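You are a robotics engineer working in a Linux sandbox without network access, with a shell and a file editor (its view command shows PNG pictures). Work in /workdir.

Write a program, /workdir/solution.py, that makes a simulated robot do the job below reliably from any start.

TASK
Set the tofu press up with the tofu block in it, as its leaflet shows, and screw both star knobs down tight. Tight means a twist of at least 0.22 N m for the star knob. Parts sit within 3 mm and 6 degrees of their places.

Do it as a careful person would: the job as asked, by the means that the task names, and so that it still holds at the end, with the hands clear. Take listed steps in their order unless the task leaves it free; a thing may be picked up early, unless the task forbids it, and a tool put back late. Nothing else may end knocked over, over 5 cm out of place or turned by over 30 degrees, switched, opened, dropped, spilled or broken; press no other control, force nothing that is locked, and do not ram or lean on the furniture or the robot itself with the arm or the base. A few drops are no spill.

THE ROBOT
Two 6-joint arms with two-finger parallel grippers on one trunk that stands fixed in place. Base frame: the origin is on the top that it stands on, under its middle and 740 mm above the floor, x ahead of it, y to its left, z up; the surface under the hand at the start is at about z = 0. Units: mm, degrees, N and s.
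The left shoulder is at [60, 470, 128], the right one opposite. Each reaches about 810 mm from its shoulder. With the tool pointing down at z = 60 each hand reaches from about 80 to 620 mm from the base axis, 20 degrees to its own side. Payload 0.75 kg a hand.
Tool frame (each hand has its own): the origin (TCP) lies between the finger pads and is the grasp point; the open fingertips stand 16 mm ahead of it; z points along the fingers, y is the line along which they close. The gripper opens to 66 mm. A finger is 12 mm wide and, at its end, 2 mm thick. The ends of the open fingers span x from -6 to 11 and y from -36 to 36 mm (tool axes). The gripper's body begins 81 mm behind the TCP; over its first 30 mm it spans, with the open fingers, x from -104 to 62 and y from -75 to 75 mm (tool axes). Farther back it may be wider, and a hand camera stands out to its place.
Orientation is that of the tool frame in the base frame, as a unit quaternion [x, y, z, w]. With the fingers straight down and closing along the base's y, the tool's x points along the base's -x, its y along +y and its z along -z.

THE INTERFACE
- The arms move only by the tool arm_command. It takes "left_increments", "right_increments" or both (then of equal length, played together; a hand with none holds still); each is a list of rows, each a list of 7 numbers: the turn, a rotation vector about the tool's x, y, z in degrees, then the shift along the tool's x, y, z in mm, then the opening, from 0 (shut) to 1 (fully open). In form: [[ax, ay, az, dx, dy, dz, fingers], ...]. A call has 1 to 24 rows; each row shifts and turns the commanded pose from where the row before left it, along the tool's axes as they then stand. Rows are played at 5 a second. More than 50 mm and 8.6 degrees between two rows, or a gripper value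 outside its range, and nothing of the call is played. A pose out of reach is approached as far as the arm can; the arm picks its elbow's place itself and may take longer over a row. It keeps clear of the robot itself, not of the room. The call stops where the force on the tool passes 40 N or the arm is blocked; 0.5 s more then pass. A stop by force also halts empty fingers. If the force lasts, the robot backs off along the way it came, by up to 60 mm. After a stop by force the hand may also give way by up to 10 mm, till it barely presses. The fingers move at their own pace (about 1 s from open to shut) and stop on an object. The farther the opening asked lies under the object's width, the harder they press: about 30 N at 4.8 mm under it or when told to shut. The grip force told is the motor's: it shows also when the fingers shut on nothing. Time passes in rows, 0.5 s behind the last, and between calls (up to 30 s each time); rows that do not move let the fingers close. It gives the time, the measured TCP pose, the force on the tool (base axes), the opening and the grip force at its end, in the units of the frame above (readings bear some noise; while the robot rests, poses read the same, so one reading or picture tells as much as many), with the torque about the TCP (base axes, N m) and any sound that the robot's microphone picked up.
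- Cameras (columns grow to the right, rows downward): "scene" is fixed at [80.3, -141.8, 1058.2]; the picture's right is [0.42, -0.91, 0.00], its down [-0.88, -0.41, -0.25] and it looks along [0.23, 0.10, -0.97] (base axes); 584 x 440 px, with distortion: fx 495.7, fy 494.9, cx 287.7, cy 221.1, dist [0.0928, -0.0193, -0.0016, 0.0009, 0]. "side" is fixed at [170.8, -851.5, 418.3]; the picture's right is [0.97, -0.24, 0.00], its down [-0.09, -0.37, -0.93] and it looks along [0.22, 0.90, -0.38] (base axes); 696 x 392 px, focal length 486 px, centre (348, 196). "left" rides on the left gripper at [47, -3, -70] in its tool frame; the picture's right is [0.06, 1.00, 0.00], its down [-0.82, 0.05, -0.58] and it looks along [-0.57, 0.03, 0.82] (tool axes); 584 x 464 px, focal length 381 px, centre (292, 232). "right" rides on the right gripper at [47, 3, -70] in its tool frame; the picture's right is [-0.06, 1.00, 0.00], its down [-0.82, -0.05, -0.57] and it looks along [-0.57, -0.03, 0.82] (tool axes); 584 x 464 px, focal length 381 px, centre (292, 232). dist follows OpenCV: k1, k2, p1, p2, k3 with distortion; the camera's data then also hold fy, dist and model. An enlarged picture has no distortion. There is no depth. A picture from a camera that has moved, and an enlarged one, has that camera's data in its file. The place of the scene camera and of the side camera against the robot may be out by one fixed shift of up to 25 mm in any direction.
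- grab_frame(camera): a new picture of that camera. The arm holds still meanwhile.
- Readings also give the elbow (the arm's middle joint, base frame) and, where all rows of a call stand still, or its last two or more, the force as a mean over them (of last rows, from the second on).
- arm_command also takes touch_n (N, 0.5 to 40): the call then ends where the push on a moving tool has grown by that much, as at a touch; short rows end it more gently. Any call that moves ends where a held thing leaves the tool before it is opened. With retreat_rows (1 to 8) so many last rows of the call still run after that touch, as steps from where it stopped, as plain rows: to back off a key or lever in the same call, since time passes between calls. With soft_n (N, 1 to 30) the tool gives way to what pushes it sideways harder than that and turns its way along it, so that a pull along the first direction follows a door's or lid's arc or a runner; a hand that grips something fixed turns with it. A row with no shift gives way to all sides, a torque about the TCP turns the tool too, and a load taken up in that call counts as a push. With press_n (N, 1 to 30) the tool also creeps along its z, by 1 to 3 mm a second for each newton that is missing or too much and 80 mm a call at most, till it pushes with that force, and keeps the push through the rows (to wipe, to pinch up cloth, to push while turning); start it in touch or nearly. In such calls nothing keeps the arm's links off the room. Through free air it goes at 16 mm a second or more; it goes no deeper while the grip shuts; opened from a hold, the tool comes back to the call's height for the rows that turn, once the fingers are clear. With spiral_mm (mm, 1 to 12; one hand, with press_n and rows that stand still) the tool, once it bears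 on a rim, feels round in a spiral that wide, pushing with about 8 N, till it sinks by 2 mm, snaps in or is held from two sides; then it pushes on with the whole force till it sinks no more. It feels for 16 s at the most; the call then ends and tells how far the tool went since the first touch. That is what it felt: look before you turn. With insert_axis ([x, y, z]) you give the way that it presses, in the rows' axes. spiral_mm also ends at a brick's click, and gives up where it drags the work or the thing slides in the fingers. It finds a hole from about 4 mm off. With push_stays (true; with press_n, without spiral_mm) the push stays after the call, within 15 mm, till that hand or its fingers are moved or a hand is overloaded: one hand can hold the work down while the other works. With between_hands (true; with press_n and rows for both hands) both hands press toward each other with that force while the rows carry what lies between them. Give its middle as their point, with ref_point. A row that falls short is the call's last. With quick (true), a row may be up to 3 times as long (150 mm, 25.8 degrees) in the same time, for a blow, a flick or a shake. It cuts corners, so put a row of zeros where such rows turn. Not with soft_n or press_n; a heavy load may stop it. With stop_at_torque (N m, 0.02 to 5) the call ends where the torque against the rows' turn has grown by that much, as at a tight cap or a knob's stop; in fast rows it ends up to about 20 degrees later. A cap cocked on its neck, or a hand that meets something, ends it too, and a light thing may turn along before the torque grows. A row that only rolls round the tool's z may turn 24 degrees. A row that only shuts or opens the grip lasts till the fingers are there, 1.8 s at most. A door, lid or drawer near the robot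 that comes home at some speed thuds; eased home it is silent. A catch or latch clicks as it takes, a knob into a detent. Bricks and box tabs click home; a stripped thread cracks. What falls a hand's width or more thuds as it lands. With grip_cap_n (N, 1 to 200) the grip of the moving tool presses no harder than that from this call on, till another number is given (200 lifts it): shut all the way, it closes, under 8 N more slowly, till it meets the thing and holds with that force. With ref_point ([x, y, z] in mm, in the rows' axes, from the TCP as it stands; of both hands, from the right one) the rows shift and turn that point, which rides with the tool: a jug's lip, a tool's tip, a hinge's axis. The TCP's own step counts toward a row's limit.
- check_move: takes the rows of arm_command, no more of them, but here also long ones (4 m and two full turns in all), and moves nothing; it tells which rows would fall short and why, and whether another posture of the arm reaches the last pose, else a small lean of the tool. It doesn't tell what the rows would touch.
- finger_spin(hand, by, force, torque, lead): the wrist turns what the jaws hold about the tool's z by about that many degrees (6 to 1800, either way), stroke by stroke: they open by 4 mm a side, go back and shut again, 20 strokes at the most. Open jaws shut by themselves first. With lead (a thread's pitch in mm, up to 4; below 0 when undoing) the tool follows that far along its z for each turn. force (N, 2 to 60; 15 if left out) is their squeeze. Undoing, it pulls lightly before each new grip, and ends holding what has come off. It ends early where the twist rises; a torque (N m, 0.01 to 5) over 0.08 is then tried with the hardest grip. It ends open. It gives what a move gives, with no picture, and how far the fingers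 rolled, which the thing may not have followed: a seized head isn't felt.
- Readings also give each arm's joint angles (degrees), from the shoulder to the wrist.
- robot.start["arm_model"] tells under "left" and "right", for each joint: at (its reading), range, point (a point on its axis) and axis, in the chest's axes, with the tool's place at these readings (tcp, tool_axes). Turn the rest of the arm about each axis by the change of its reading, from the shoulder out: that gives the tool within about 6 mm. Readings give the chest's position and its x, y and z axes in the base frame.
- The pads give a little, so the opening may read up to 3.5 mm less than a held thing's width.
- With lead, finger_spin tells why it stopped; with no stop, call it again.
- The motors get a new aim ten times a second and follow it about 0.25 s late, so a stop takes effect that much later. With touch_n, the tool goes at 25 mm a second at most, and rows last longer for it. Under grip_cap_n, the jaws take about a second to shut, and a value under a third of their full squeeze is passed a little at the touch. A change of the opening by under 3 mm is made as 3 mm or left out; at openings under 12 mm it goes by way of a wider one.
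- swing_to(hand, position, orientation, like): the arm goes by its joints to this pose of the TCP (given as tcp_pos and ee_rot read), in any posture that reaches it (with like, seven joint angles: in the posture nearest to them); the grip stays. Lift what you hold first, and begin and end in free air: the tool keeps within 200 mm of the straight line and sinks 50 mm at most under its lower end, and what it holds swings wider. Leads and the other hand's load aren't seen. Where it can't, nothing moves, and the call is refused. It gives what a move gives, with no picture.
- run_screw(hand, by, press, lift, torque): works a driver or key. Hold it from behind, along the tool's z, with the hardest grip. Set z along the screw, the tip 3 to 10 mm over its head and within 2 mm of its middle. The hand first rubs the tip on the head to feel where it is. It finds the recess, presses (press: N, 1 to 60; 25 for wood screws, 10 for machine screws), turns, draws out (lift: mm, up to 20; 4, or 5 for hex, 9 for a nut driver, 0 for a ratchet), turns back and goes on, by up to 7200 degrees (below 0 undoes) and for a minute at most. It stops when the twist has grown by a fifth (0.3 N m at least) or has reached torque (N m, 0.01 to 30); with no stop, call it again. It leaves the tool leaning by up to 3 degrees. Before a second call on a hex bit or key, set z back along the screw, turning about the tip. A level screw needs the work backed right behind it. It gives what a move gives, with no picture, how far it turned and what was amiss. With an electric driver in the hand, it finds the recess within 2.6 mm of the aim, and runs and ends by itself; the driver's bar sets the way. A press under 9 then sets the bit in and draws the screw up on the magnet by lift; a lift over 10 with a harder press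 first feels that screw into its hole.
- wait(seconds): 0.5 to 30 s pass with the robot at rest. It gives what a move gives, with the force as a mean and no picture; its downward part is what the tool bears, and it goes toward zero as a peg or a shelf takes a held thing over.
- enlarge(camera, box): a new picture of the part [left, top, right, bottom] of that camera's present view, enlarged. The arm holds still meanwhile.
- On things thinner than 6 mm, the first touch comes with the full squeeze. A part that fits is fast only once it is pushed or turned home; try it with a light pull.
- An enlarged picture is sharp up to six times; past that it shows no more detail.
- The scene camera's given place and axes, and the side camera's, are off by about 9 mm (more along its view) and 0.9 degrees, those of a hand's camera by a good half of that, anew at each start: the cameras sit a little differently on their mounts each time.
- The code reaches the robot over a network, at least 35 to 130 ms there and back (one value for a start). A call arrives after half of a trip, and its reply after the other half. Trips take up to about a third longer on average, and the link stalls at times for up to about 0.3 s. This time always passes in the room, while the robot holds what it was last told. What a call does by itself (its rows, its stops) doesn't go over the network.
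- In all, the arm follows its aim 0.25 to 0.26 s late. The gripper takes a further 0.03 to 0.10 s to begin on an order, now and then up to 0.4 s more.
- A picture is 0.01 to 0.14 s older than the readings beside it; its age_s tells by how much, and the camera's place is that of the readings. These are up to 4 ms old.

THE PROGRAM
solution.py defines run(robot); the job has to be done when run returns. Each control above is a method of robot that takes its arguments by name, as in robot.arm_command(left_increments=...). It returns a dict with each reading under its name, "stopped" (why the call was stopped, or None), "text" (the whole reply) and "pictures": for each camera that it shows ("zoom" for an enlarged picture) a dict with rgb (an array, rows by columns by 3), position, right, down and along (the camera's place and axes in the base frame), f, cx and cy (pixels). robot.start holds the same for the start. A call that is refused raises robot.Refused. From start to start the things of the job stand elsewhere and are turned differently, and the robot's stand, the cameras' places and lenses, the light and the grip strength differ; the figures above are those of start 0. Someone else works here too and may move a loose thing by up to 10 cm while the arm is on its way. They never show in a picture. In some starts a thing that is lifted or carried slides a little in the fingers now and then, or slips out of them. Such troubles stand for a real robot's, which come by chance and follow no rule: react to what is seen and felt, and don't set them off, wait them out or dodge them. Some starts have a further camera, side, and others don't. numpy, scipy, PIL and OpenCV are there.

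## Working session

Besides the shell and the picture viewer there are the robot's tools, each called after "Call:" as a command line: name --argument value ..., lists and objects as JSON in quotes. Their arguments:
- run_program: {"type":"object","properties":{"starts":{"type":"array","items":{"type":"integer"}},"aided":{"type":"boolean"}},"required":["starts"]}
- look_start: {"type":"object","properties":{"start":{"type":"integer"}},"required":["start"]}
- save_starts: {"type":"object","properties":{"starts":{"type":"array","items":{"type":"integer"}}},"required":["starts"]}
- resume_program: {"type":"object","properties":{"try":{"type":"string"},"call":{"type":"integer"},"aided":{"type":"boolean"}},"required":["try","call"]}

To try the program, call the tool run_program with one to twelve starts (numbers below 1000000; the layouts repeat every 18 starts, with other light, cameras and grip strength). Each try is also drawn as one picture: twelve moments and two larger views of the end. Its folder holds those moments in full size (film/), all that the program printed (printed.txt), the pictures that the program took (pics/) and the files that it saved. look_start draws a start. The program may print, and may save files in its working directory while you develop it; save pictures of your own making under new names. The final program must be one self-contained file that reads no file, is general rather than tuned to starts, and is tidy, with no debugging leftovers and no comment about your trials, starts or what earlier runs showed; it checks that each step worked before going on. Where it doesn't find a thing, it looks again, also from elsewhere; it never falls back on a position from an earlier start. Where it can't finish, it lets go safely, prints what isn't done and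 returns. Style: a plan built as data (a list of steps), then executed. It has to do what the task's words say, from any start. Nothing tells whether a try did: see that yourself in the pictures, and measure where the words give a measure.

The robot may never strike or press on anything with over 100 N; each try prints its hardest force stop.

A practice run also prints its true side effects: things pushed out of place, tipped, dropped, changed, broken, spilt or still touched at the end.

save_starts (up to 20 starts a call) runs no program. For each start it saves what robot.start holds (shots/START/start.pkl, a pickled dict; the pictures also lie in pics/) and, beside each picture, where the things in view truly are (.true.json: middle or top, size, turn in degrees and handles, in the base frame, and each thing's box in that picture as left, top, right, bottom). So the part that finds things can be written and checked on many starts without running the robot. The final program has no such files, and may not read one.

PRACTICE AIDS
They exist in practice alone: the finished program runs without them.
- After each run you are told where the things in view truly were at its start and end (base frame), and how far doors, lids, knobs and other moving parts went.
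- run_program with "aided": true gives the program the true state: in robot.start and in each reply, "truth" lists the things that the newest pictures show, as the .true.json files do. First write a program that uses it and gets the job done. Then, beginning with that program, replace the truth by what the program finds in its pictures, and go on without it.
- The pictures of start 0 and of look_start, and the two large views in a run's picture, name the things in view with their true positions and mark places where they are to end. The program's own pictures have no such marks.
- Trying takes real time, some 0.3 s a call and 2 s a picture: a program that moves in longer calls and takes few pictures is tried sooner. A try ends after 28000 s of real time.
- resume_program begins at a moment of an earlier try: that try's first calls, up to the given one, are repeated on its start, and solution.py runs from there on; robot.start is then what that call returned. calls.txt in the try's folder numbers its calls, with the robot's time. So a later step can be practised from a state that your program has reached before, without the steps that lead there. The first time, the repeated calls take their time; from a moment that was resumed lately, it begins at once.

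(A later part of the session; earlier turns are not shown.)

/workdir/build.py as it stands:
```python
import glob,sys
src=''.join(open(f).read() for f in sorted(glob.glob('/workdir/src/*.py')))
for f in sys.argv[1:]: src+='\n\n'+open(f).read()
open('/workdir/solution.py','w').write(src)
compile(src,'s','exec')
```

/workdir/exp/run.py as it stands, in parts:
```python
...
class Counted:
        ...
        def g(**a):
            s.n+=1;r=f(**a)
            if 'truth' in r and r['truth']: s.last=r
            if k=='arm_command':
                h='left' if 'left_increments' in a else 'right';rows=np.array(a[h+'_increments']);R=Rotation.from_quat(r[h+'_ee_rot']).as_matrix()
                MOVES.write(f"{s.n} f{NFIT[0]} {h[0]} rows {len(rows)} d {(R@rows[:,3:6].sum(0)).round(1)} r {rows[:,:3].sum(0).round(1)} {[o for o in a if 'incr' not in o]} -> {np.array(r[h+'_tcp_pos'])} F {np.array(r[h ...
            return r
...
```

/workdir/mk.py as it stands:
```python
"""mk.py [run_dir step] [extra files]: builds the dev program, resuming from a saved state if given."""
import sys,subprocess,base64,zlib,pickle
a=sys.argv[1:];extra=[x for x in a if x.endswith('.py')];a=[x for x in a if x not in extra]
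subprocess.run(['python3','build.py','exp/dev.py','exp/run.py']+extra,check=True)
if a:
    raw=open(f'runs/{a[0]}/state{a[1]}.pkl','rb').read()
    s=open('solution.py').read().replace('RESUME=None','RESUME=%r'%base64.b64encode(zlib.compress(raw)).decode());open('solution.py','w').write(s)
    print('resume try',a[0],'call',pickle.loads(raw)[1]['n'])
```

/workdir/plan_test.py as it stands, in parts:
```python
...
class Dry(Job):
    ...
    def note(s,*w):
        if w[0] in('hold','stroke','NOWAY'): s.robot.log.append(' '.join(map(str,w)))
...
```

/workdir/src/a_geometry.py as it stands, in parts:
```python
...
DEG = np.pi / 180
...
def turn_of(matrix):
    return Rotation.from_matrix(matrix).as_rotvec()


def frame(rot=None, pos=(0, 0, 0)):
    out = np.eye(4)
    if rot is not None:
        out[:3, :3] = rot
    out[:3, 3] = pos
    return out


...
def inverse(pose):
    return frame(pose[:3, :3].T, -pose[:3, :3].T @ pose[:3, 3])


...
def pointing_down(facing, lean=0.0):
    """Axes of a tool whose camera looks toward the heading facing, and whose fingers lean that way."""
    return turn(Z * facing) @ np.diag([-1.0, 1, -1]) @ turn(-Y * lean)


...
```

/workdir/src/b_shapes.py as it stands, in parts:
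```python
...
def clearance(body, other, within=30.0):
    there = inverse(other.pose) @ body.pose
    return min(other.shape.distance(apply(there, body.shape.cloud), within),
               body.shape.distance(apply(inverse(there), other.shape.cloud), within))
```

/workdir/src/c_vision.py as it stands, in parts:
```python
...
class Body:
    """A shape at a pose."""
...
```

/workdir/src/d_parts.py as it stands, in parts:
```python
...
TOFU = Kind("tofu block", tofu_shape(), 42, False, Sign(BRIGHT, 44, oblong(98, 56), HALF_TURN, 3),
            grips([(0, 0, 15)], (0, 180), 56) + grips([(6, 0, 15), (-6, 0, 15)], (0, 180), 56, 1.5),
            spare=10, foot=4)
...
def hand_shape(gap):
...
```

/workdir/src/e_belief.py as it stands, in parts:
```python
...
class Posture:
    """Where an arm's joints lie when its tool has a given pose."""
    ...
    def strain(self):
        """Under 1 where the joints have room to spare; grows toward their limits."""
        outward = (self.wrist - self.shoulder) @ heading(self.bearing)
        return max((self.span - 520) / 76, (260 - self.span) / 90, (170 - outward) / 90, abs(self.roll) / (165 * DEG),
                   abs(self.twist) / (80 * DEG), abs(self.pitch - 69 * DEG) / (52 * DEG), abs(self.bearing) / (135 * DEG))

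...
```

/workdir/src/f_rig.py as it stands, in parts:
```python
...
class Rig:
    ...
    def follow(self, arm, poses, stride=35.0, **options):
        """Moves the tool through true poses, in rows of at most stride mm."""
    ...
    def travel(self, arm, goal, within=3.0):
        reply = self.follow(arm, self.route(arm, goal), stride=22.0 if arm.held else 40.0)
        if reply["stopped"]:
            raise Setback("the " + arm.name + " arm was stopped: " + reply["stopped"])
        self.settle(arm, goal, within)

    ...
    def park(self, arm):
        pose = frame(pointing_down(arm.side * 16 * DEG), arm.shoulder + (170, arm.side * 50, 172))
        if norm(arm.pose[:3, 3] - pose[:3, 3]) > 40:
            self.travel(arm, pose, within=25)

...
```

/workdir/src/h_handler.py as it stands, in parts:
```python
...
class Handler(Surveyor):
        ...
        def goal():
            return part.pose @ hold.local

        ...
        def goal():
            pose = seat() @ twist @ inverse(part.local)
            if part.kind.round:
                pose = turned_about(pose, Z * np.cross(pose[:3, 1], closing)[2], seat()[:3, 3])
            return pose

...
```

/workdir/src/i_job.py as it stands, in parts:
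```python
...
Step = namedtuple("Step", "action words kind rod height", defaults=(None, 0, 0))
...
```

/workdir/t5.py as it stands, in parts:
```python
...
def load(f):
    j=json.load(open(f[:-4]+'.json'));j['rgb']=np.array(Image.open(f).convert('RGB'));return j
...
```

```bash
cd /workdir && python3 - <<'E'
import pickle,numpy as np
d=pickle.load(open('runs/055_start52/state3.pkl','rb'))[1]['start']
for k,v in d['arm_model']['left'].items(): print(k,v)
E
cat plan_test.py | head -60
```

```text
at [56.12, 41.46, 0.0, 28.71, -0.01, 110.93, 55.83]
range [[-175.0, 175.0], [-104.0, 70.0], [0.0, 0.0], [2.0, 178.0], [-175.0, 175.0], [-105.0, 126.0], [-175.0, 175.0]]
point [[60.0, 470.0, -48.0], [60.0, 470.0, 0.0], [60.0, 470.0, 0.0], [195.6, 268.0, 185.4], [300.5, 111.8, 253.3], [352.9, 33.7, 287.2], [351.8, 35.4, 182.5]]
axis [[0.0, 0.0, -1.0], [0.8302, 0.5575, 0.0], [0.0, 0.0, 0.0], [0.8302, 0.5575, 0.0], [-0.5244, 0.781, -0.3392], [0.8302, 0.5575, 0.0002], [0.0106, -0.0161, 0.9998]]
slides [False, False, False, False, False, False, False]
tcp [350.9, 37.0, 87.5]
tool_axes [[-0.9999, 0.0042, 0.0099], [0.0043, 0.9999, 0.0161], [-0.0098, 0.0161, -0.9998]]
from devlib import *
from multiprocessing import Pool
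NAMES={'base':'press base','leaflet':'tofu press leaflet'}
LEAF={4:(626,15,-90),5:(626,15,-90),10:(545,20,-90)}
class Kin:
    def __init__(s,n):
        s.start=pickle.load(open(f'shots/{n}/start.pkl','rb'));s.r={k:v for k,v in s.start.items() if k!='pictures'};s.r['stopped']=None;s.r['text']='';s.calls=s.rows=0;s.g=None;s.minroom=99
        for h in('left','right'): s.r[h+'_contact_force']=[0,0,0];s.r[h+'_grip_force']=6
    def arm_command(s,**k):
        s.calls+=1
        if not any(a.held for a in s.g.arms) and any(r[6]>0 for v in k.values() if isinstance(v,list) and isinstance(v[0],list) for r in v): s.width=0
        for a in s.g.arms:
            h=a.name
            if h+'_increments' not in k: continue
            T=tool_of(s.r,h)
            for row in k[h+'_increments']:
                assert norm(row[:3])<=8.6 or (norm(row[:2])<1e-9 and abs(row[2])<=24),row
                T=T@frame(turn(np.array(row[:3])*DEG),row[3:6]);s.rows+=1
                s.r[h+'_finger_gap']=max(row[6]*66,s.width)
                st=Posture(a.shoulder,T).strain()
                if st>1.12: s.log.append(f'   STRAIN {st:.2f} {h} {T[:3,3]}')
            if 'spiral_mm' in k: T=shifted(T,-Z*8)
            s.r[h+'_tcp_pos']=T[:3,3];s.r[h+'_ee_rot']=Rotation.from_matrix(T[:3,:3]).as_quat()
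        return s.r
class Dry(Job):
    def view(s,*a): return View.__new__(View)
    def close_up(s,*a): return None
    def look(s,*a,**k): return True
    def observe(s,*a,**k): return True
    def wind(s,arm,axis,angle,lead=0,**k):
        r=super().wind(arm,axis,angle,lead,**k);return dict(r,stopped='torque' if lead else None)
    def sight(s,*a,**k): pass
    def shows(s,*a): return False
    def press_home(s,*a): pass
    def check_load(s,*a): pass
    def sits_right(s,*a): return True
    def shut_on(s,arm,part,grip):
        s.robot.width=grip.width-1;super().shut_on(arm,part,grip)
    def heights(s): return ''
    def note(s,*w):
        if w[0] in('hold','stroke','NOWAY'): s.robot.log.append(' '.join(map(str,w)))
def one(n):
    r=Kin(n);r.log=[];r.width=0;r.Refused=KeyError;g=r.g=Dry(r)
    T=[]
    for f in glob.glob(f'shots/{n}/pics/*.true.json'):
        t=json.load(open(f));t=t['things'] if isinstance(t,dict) else t
        T+=[x for x in t if not any(x['name']==y['name'] and x['centre']==y['centre'] for y in T)]
    for p in g.inventory:
        x=next((x for x in T if x['name']==NAMES.get(p.name,p.name)),None)
        if x is None: x=dict(centre=LEAF[n][:2],yaw=LEAF[n][2],foot_top_z=[0])
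        else: T.remove(x)
        P=truth_pose(x)
        if p.kind is LEAFLET: P=P@flat(0,0,90*DEG)@flat(-96,0)
        p.put(P,spread(1,1,1,1));p.found=True
    t=time.process_time()
    try:
        for arm in g.arms: g.follow(arm,[g.within_reach(arm,shifted(arm.pose,Z*max(5.0,270-arm.pose[2,3])))])
        for a in g.arms: g.park(a)
        for step in PLAN[1:10]+PLAN[11:12]:
            try: step.action(g,step)
```

```bash
cd /workdir && cat > exp/probe52.py <<'E'

def probe(g,step):
    arm=g.arms[0];tofu=[p for p in g.parts if p.kind is TOFU][0]
    g.park(g.arms[1])
    g.travel(arm,frame(pointing_down(13*DEG),(226,506,130)))
    def chk(goal):
        st=inverse(arm.read)@goal
        row=[*map(float,turn_of(st[:3,:3])/DEG),*map(float,st[:3,3]),1.0]
        t=g.robot.check_move(left_increments=[row])['text']
        g.note('CHK',goal[:3,3].round(),'span',round(Posture(arm.shoulder,goal).span),t[:230].replace('\n',' '))
    for x,z,f,lean in((226,36,13,0),(226,36,103,0),(226,36,-77,0),(226,36,13,-15),(226,36,13,15),(226,70,13,0),(250,36,13,0),(240,36,13,0),(200,120,13,0),(180,120,13,0),(160,120,13,0),(260,20,13,20)):
        chk(frame(pointing_down(f*DEG,lean*DEG),(x,506,z)))
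    r=g.follow(arm,[frame(pointing_down(13*DEG),(226,506,52))],stride=10);g.note('CHK',r['text'][:300])
PLAN=PLAN[:3]+[Step(probe,'probe')]
E
python3 mk.py 055_start52 3 exp/probe52.py
```

```text
resume try 055_start52 call 233
```

Call:
resume_program --try "055_start52" --call 233 --aided true

```text
start 52: the program ran to its end; ended at 261 s after 17 calls; force stops 0; side effects: tp tofu is still touched; picture: runs/057_start52/film.png
truly, at the start (base frame, mm): press base middle [241.0, 85.0, 66.0], turned -2.0 degrees; drip pan middle [327.0, 327.0, 11.0], turned -110.0 degrees; draining grid middle [41.0, 269.0, 19.0], turned -89.0 degrees; tofu block middle [225.0, 506.0, 25.0], turned -95.0 degrees; pressing board middle [322.0, -228.0, 17.0], turned -92.0 degrees; steel collar middle [84.0, -66.0, 4.0], turned 81.0 degrees; spacer sleeve middle [219.0, -195.0, 12.0], turned 67.0 degrees; steel collar middle [483.0, -279.0, 4.0], turned 70.0 degrees; spacer sleeve middle [313.0, -37.0, 12.0], turned 122.0 degrees; star knob middle [172.0, -141.0, 11.0], turned -152.0 degrees; star knob middle [28.0, -267.0, 11.0], turned 97.0 degrees; tofu press leaflet middle [520.0, 42.0, 133.0], turned -89.0 degrees
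truly, at the end (base frame, mm): press base middle [241.0, 85.0, 66.0], turned -2.0 degrees; drip pan middle [240.0, 85.0, 31.0], turned -2.0 degrees; draining grid middle [241.0, 85.0, 43.0], turned -2.0 degrees; tofu block middle [226.0, 505.0, 21.0], turned -95.0 degrees; pressing board middle [322.0, -228.0, 17.0], turned -92.0 degrees; steel collar middle [84.0, -66.0, 4.0], turned 81.0 degrees; spacer sleeve middle [219.0, -195.0, 12.0], turned 67.0 degrees; steel collar middle [483.0, -279.0, 4.0], turned 70.0 degrees; spacer sleeve middle [313.0, -37.0, 12.0], turned 122.0 degrees; star knob middle [172.0, -141.0, 11.0], turned -152.0 degrees; star knob middle [28.0, -267.0, 11.0], turned 97.0 degrees; tofu dish middle [225.0, 506.0, 5.0], turned -95.0 degrees; juice glass middle [297.0, -740.0, 43.0], turned -90.0 degrees; salt pot middle [207.0, -740.0, 21.0], turned -90.0 degrees; oil cruet middle [317.0, -840.0, 46.0], turned -90.0 degrees; pepper shaker middle [137.0, -840.0, 31.0], turned -90.0 degrees
```

```bash
cd /workdir && grep -A3 CHK runs/057_start52/fits.txt | cut -c1-330; ./lg 057_start52 1
```

```text
# CHK [226. 506.  36.] span 201 every row is in reach
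# CHK [226. 506.  36.] span 201 left hand would fall short: row 1 (row 1: the arm would meet the robot's body; short by 23.0 mm and 23.0 degrees; no clear posture reaches the last pose from here; it does with the tool turned by [-13.0, 8.0, 0.0] degrees about th
# CHK [226. 506.  36.] span 201 left hand would fall short: row 1 (row 1: the arm would meet the robot's body; short by 21.0 mm and 22.0 degrees; no clear posture reaches the last pose from here; it does with the tool turned by [-3.0, 15.0, 0.0] degrees about th
# CHK [226. 506.  36.] span 244 every row is in reach
# CHK [226. 506.  36.] span 156 every row is in reach
# CHK [226. 506.  70.] span 221 every row is in reach
# CHK [250. 506.  36.] span 221 every row is in reach
# CHK [240. 506.  36.] span 213 every row is in reach
# CHK [200. 506. 120.] span 240 every row is in reach
# CHK [180. 506. 120.] span 229 every row is in reach
# CHK [160. 506. 120.] span 219 every row is in reach
# CHK [260. 506.  20.] span 157 every row is in reach
# CHK time_s: 260.7
left_tcp_pos: [222.9, 510.5, 54.4]
left_ee_rot: [-0.121, 0.993, 0.008, 0.002]
left_contact_force: [-5.1, -1.3, 15.8]
# DONE
```

```bash
cd /workdir && cat > exp/probe52.py <<'E'

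def probe(g,step):
    arm=g.arms[0]
    g.park(g.arms[1])
    g.travel(arm,frame(pointing_down(0*DEG),(300,470,150)))
    def ok(goal):
        st=inverse(arm.read)@goal
        row=[*map(float,turn_of(st[:3,:3])/DEG),*map(float,st[:3,3]),1.0]
        return 'every row' in g.robot.check_move(left_increments=[row])['text']
    for f,lean,z in((90,0,15),(90,0,36),(90,0,55),(90,0,75),(90,0,110),(90,18,36),(90,-18,36),(45,0,36),(0,0,36),(0,0,15),(135,0,36),(160,0,36),(0,18,20)):
        lo,hi=90,250
        P=lambda r:frame(pointing_down(f*DEG,lean*DEG),(60+r,470,z))
        for _ in range(6):
            m=(lo+hi)/2
            if ok(P(m)): hi=m
            else: lo=m
        g.note('CHK',f,lean,z,'r',hi,'span',round(Posture(arm.shoulder,P(hi)).span),'strain',round(Posture(arm.shoulder,P(hi)).strain(),2),'room',round(min(clearance(Body(hand_shape(66),P(hi)),x,80) for x in g.fixtures),1))
PLAN=PLAN[:3]+[Step(probe,'probe')]
E
python3 mk.py 055_start52 3 exp/probe52.py
```

```text
resume try 055_start52 call 233
```

Call:
resume_program --try "055_start52" --call 233 --aided true

```text
start 52: the program ran to its end; ended at 261 s after 82 calls; force stops 0; side effects: none; picture: runs/058_start52/film.png
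truly, at the start (base frame, mm): press base middle [241.0, 85.0, 66.0], turned -2.0 degrees; drip pan middle [327.0, 327.0, 11.0], turned -110.0 degrees; draining grid middle [41.0, 269.0, 19.0], turned -89.0 degrees; tofu block middle [225.0, 506.0, 25.0], turned -95.0 degrees; pressing board middle [322.0, -228.0, 17.0], turned -92.0 degrees; steel collar middle [84.0, -66.0, 4.0], turned 81.0 degrees; spacer sleeve middle [219.0, -195.0, 12.0], turned 67.0 degrees; steel collar middle [483.0, -279.0, 4.0], turned 70.0 degrees; spacer sleeve middle [313.0, -37.0, 12.0], turned 122.0 degrees; star knob middle [172.0, -141.0, 11.0], turned -152.0 degrees; star knob middle [28.0, -267.0, 11.0], turned 97.0 degrees; tofu press leaflet middle [520.0, 42.0, 133.0], turned -89.0 degrees
truly, at the end (base frame, mm): press base middle [241.0, 85.0, 66.0], turned -2.0 degrees; drip pan middle [240.0, 85.0, 31.0], turned -2.0 degrees; draining grid middle [241.0, 85.0, 43.0], turned -2.0 degrees; tofu block middle [225.0, 506.0, 25.0], turned -95.0 degrees; pressing board middle [322.0, -228.0, 17.0], turned -92.0 degrees; steel collar middle [84.0, -66.0, 4.0], turned 81.0 degrees; spacer sleeve middle [219.0, -195.0, 12.0], turned 67.0 degrees; steel collar middle [483.0, -279.0, 4.0], turned 70.0 degrees; spacer sleeve middle [313.0, -37.0, 12.0], turned 122.0 degrees; star knob middle [172.0, -141.0, 11.0], turned -152.0 degrees; star knob middle [28.0, -267.0, 11.0], turned 97.0 degrees; tofu dish middle [225.0, 506.0, 5.0], turned -95.0 degrees; juice glass middle [297.0, -740.0, 43.0], turned -90.0 degrees; salt pot middle [207.0, -740.0, 21.0], turned -90.0 degrees; oil cruet middle [317.0, -840.0, 46.0], turned -90.0 degrees; pepper shaker middle [137.0, -840.0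, 31.0], turned -90.0 degrees
```

```bash
cd /workdir && grep CHK runs/058_start52/fits.txt | cut -c1-330; ./lg 058_start52 1
```

```text
# CHK 90 0 15 r 172.5 span 193 strain 0.74 room 21.5
# CHK 90 0 36 r 170.0 span 201 strain 0.65 room 26.5
# CHK 90 0 55 r 165.0 span 208 strain 0.58 room 25.1
# CHK 90 0 75 r 155.0 span 214 strain 0.55 room 35.3
# CHK 90 0 110 r 102.5 span 209 strain 0.75 room 4.0
# CHK 90 18 36 r 170.0 span 206 strain 0.75 room 25.9
# CHK 90 -18 36 r 170.0 span 206 strain 0.6 room 25.9
# CHK 45 0 36 r 172.5 span 204 strain 0.63 room 33.7
# CHK 0 0 36 r 137.5 span 175 strain 0.95 room 15.0
# CHK 0 0 15 r 157.5 span 180 strain 0.89 room 26.0
# CHK 135 0 36 r 170.0 span 201 strain 0.82 room 32.1
# CHK 160 0 36 r 155.0 span 189 strain 0.97 room 34.6
# CHK 0 18 20 r 195.0 span 157 strain 1.15 room 35.6
# DONE
```

```bash
cd /workdir && grep "NOWAY\|== 1[34]\|stroke\|NOTE press" runs/055_start60/fits.txt | tail -9 | sed 's/np.float64//g' | cut -c1-420; sed -n '60,100p' plan_test.py
```

```text
# == 14 screw the second knob tight call 1066 cpu 55
#   NOTE press {1: (4.404202594719886), -1: (4.828883284418798)} [ 0.75 -1.88 -6.88] [ 3.2 -3.6  3.5] boa68 sle90 sle90 kno120 kno121
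# stroke right 108.0 lean 12.0
# NOWAY -17.4905367197982 [329.22 -45.34 145.86] [230.  519.8 300. ] [(7, 0.74), (5, 0.58), (8, 0.47), (5, 0.44), (16, 0.42), (29, 0.4), (30, 0.41), (30, 0.43), (30, 0.44), (30, 0.47), (30, 0.49), (30, 0.51), (30, 0.54), (30, 0.57), (30, 0.6), (30, 0.62), (30, 0.65), (30, 0.68), (30, 0.7), (30, 0.73)]
# NOWAY -24.027821287742224 [329.54 -46.46 172.93] [230.  519.8 300. ] [(1, 0.64), (-5, 0.5), (0, 0.48), (8, 0.45), (18, 0.42), (30, 0.39), (30, 0.37), (30, 0.39), (30, 0.42), (30, 0.45), (30, 0.48), (30, 0.52), (30, 0.56), (30, 0.6), (30, 0.64), (30, 0.67), (30, 0.7), (30, 0.72), (30, 0.73), (30, 0.73)]
# NOWAY -21.185915761453295 [328.76 -46.1  213.61] [230.  519.8 300. ] [(-5, 0.7), (-7, 0.51), (1, 0.48), (9, 0.45), (18, 0.43), (30, 0.4), (30, 0.41), (30, 0.43), (30, 0.46), (30, 0.49), (30, 0.52), (30, 0.56), (30, 0.6), (30, 0.63), (30, 0.67), (30, 0.7), (30, 0.72), (30, 0.73), (30, 0.74), (30, 0.73)]
# NOWAY -21.175426287184607 [328.76 -46.   213.91] [230.  519.8 300. ] [(-5, 0.7), (-7, 0.51), (1, 0.48), (9, 0.45), (18, 0.43), (30, 0.4), (30, 0.41), (30, 0.43), (30, 0.46), (30, 0.49), (30, 0.53), (30, 0.56), (30, 0.6), (30, 0.63), (30, 0.67), (30, 0.7), (30, 0.72), (30, 0.73), (30, 0.74), (30, 0.73)]
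# NOWAY -21.39336756057923 [328.45 -46.   214.01] [230.  519.8 300. ] [(-6, 0.7), (-7, 0.5), (1, 0.48), (9, 0.45), (18, 0.42), (30, 0.4), (30, 0.41), (30, 0.43), (30, 0.46), (30, 0.49), (30, 0.52), (30, 0.56), (30, 0.6), (30, 0.63), (30, 0.67), (30, 0.7), (30, 0.72), (30, 0.73), (30, 0.74), (30, 0.73)]
# NOWAY -21.136878287322794 [328.46 -46.   214.31] [230.  519.8 300. ] [(-6, 0.7), (-7, 0.5), (1, 0.48), (9, 0.45), (18, 0.42), (30, 0.4), (30, 0.41), (30, 0.43), (30, 0.46), (30, 0.49), (30, 0.53), (30, 0.56), (30, 0.6), (30, 0.63), (30, 0.67), (30, 0.7), (30, 0.72), (30, 0.73), (30, 0.74), (30, 0.73)]
            try: step.action(g,step)
            except Setback as e:
                r.log.append('   FAIL '+step.words+': '+str(e))
                for a in g.arms: a.held=None;g.park(a)
                p=g.loose(step.kind)[0] if (step.kind.name,step.rod) not in g.seated else g.seated[step.kind.name,step.rod]
                p.put(g.seat_of(step),spread(1,1,1,1),g.base);g.seated[step.kind.name,step.rod]=p
    except Setback as e: r.log.append('   FAIL '+str(e))
    open(f'tmp/plan{n}.txt','w').write('\n'.join(r.log))
    short=[]
    for l in r.log:
        w=l.split()
        if w[0]=='stroke': short.append(f'[{w[1][0]}{float(w[2]):.0f}/{float(w[4]):.0f}]')
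        if w[0]=='hold':
            i=w.index('left' if 'left' in w else 'right');short.append(f"{w[i-1][:4]}:{w[i][0]}{float(w[i+1]):.0f}/{w[w.index('lean')+1]}"+('>' if 'relay' in l else ''))
    return f'{n:2d} t={time.process_time()-t:.0f} calls {r.calls} '+' '.join(short)+''.join('\n'+l for l in r.log if 'FAIL' in l)+(' STRAINS %d'%k if (k:=sum('STRAIN' in l for l in r.log)) else '')
if __name__=='__main__':
    for r in Pool(2).imap(one,[int(a) for a in sys.argv[1:]] or range(18)): print(r,flush=True)
```

```bash
cd /workdir && for s in 49 52 55 56 57 59 60; do echo "-- $s"; grep "NOTE release\|CONFIRM [dt]\|NOTE home" runs/055_start$s/fits.txt | sed 's/np.float64(\(-\?[0-9]*\.[0-9]\)[0-9e-]*)/\1/g; s/  */ /g; s/# NOTE release/R/; s/# CONFIRM/C/; s/\[ /[/g; s/ \]/]/g; s/sle0//g; s/kno0//g' | cut -c1-100 | awk '/^R/{printf "%s ",$0;next}{print}'; done
```

```text
-- 49
R [0.05 -0.2 0.05 -0.44 -0.17 0.51] [1.4 -2.3 1.2] C drip pan 3 [1.5 -0.41 0.32 0.12] [-0.96 0.57]
R [-0.62 -0.01 0.09 0.09 -1.98 3.4] [-1.3 2.6 -1.4] C draining grid 4 [2.1 0.03 0.07 0.16] [0.55 -2.]
R [0.13 0.04 0.24 -0.87 0.39 1.11] [-0.4 -2.5 -0.8] C draining grid 2 [1.6 0.17 0.05 0.12] [-1.11 0.68]
R [-0.05 0.19 -0.19 -0.35 0.1 2.1] [-1. -0.1 0.1] C tofu block 2 [0.27 0.08 0.35 1.3] [0.04 -0.38]
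# NOTE home {1: -0.7, -1: -0.8} [1.07 0.76] [2.5 7.5 4.2] boa74    
# NOTE home {1: 3.5, -1: 0.6} [0.54 0.8] [2.6 4.9 1.6] boa69    
# NOTE home {1: 3.4, -1: 3.2} [0.05 1.24] [-1.1 -4.6 1.4] boa70    
-- 52
R [-0.1 0.03 -0.18 -0.36 0.32 0.97] [-0.6 -0.4 0.9] C drip pan 4 [1.93 -0.53 0.01 0.16] [-1.35 0.8]
R [0.27 0.05 -0.21 -0.46 0.03 0.93] [0.6 -0.3 1.] C drip pan 2 [1.25 -0.34 0.3 0.23] [-0.8 0.27]
R [0.19 -0.18 -0.27 -0.44 0.08 1.36] [-1.6 2.6 -1.5] C draining grid 2 [1.13 0.3 0.07 0.27] [-0.98 0.53]
-- 55
R [0.11 -0.01 -0.04 0.13 0.02 1.18] [1.1 1. -0.9] C drip pan 2 [1.73 0.7 0.18 0.17] [-1.9 0.82]
R [-0.34 -0.16 0.06 0.08 0.28 3.16] [-0.4 1. -1.3] C drip pan 2 [1.46 -0.34 0.18 0.04] [-1.4 -0.33]
R [0.31 0.03 -0.22 -0.11 -0.08 1.12] [1.1 1.8 2.2] C draining grid 2 [0.43 0.49 0.22 0.29] [-0.32 0.45]
R [0.05 0.2 0.04 0.44 0.15 2.11] [-4.3 4.7 -2.5] C tofu block 2 [1.1 0.03 0.03 1.1] [-0.92 0.69]
# NOTE home {1: 1.2, -1: -0.5} [-0.62 0.28] [0.6 0.2 0.2] boa72    
# NOTE home {1: -1.0, -1: -0.8} [-1.44 1.1] [2.9 3.1 10.7] boa74    
# NOTE home {1: -0.9, -1: -0.8} [-0.85 1.08] [2. 2. 0.5] boa74    
-- 56
R [-0.41 -0.21 -0.05 0.95 -1.17 2.51] [4.1 -5.8 -1.4] C drip pan 4 [1.81 -0.4 0.08 0.09] [1.61 0.37]
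R [-0.02 0.12 -0.21 0.22 -0.1 1.63] [-1.2 2.2 -0.2] C drip pan 2 [0.87 0.27 0.15 0.14] [0.2 0.71]
R [0.17 0.15 0.15 -0.3 0.38 1.12] [-2.7 3. -0.7] C draining grid 2 [0.74 0.21 0.19 0.27] [-0.61 -0.05]
R [0.14 -0.04 -0. 0.13 0.37 -0.38] [4.1 -6.1 -1.8] C tofu block 2 [0.44 0.48 0.01 0.08] [0. 0.4]
# NOTE home {1: 0.4, -1: -0.6} [-0.08 1.29] [4.4 3.9 2.4] boa72    
# NOTE home {1: 2.5, -1: 2.9} [0.4 -0.01] [1.9 2.5 2.4] boa71    
-- 57
R [0.17 0.18 0.14 -0.84 0.93 0.29] [1. -2.3 -2.2] C drip pan 4 [2.24 -0.54 0.13 0.1] [1.87 1.56]
R [0.11 0.06 0.22 0.05 0.02 -0.33] [1.4 -3.2 -1.5] C drip pan 2 [0.61 0.03 0.34 0.07] [-0.11 -0.01]
R [0.24 0. -0. 0.24 0.41 0.73] [1.3 -1. 3.6] C draining grid 2 [1.31 -0.03 0.03 0.24] [1.23 -0.26]
R [-0.09 -0.51 0.18 1.07 -0.87 2.22] [3.4 -5.7 -1.8] C tofu block 2 [0.99 0.61 0.25 0.26] [-0.29 -0.83]
# NOTE home {1: 3.0, -1: 2.5} [0.99 0.45] [0.7 0.1 4.1] boa70    
-- 59
R [0.06 -0.05 -0.02 0.74 0.26 0.83] [3.1 -3.9 -1.2] C drip pan 2 [0.66 -0.26 0. 0.27] [0.23 0.62]
R [-0.3 0.09 0.18 -0.84 0.46 0.43] [0.1 -1. -1.5] C draining grid 4 [3.44 0.34 0.51 0.65] [-3.7 -0.61]
R [0.04 0.12 0.14 0.69 -0.91 2.68] [-2.8 -3.3 -0.9] C draining grid 2 [1.26 0.32 0.01 0.17] [1.57 0.33]
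R [-0.03 0.03 0.32 0.02 0.06 2.02] [-0.1 0.3 -1.2] C tofu block 2 [0.37 0.23 0.41 0.62] [-0.64 0.18]
# NOTE home {1: 3.2, -1: 3.7} [-0.01 -0.08] [3.9 3.6 1.9] boa70    
-- 60
R [0.11 0.14 0.29 -0.24 -0.36 0.36] [1.6 -3.4 1.] C drip pan 2 [0.2 -0.26 0.11 0.15] [-0.56 -0.04]
R [-0.21 0.01 0.1 -0.07 -0.44 0.86] [0.7 -3.9 -2.4] C draining grid 2 [0.7 0.11 0.15 0.09] [0.65 -0.26]
R [0.14 0.12 0.1 1.16 1.19 5.7] [-1. 4.8 -2.6] C tofu block 4 [1.64 0.24 0.43 1.02] [0.73 0.98]
R [-0.14 0.02 -0.08 -0.42 0.19 0.54] [-2.5 -3.8 -2.6] C tofu block 2 [1.73 0.5 0.05 1.] [-0.29 1.77]
# NOTE home {1: -0.3, -1: 0.9} [0.54 0.13] [0.2 1. 0.6] boa73    
# NOTE home {1: -0.4, -1: 0.0} [1.87 1.39] [2.6 1.1 11.3] boa74    
# NOTE home {1: 2.1, -1: 3.0} [0.12 -0.02] [2.2 4.4 1.8] boa71    
```

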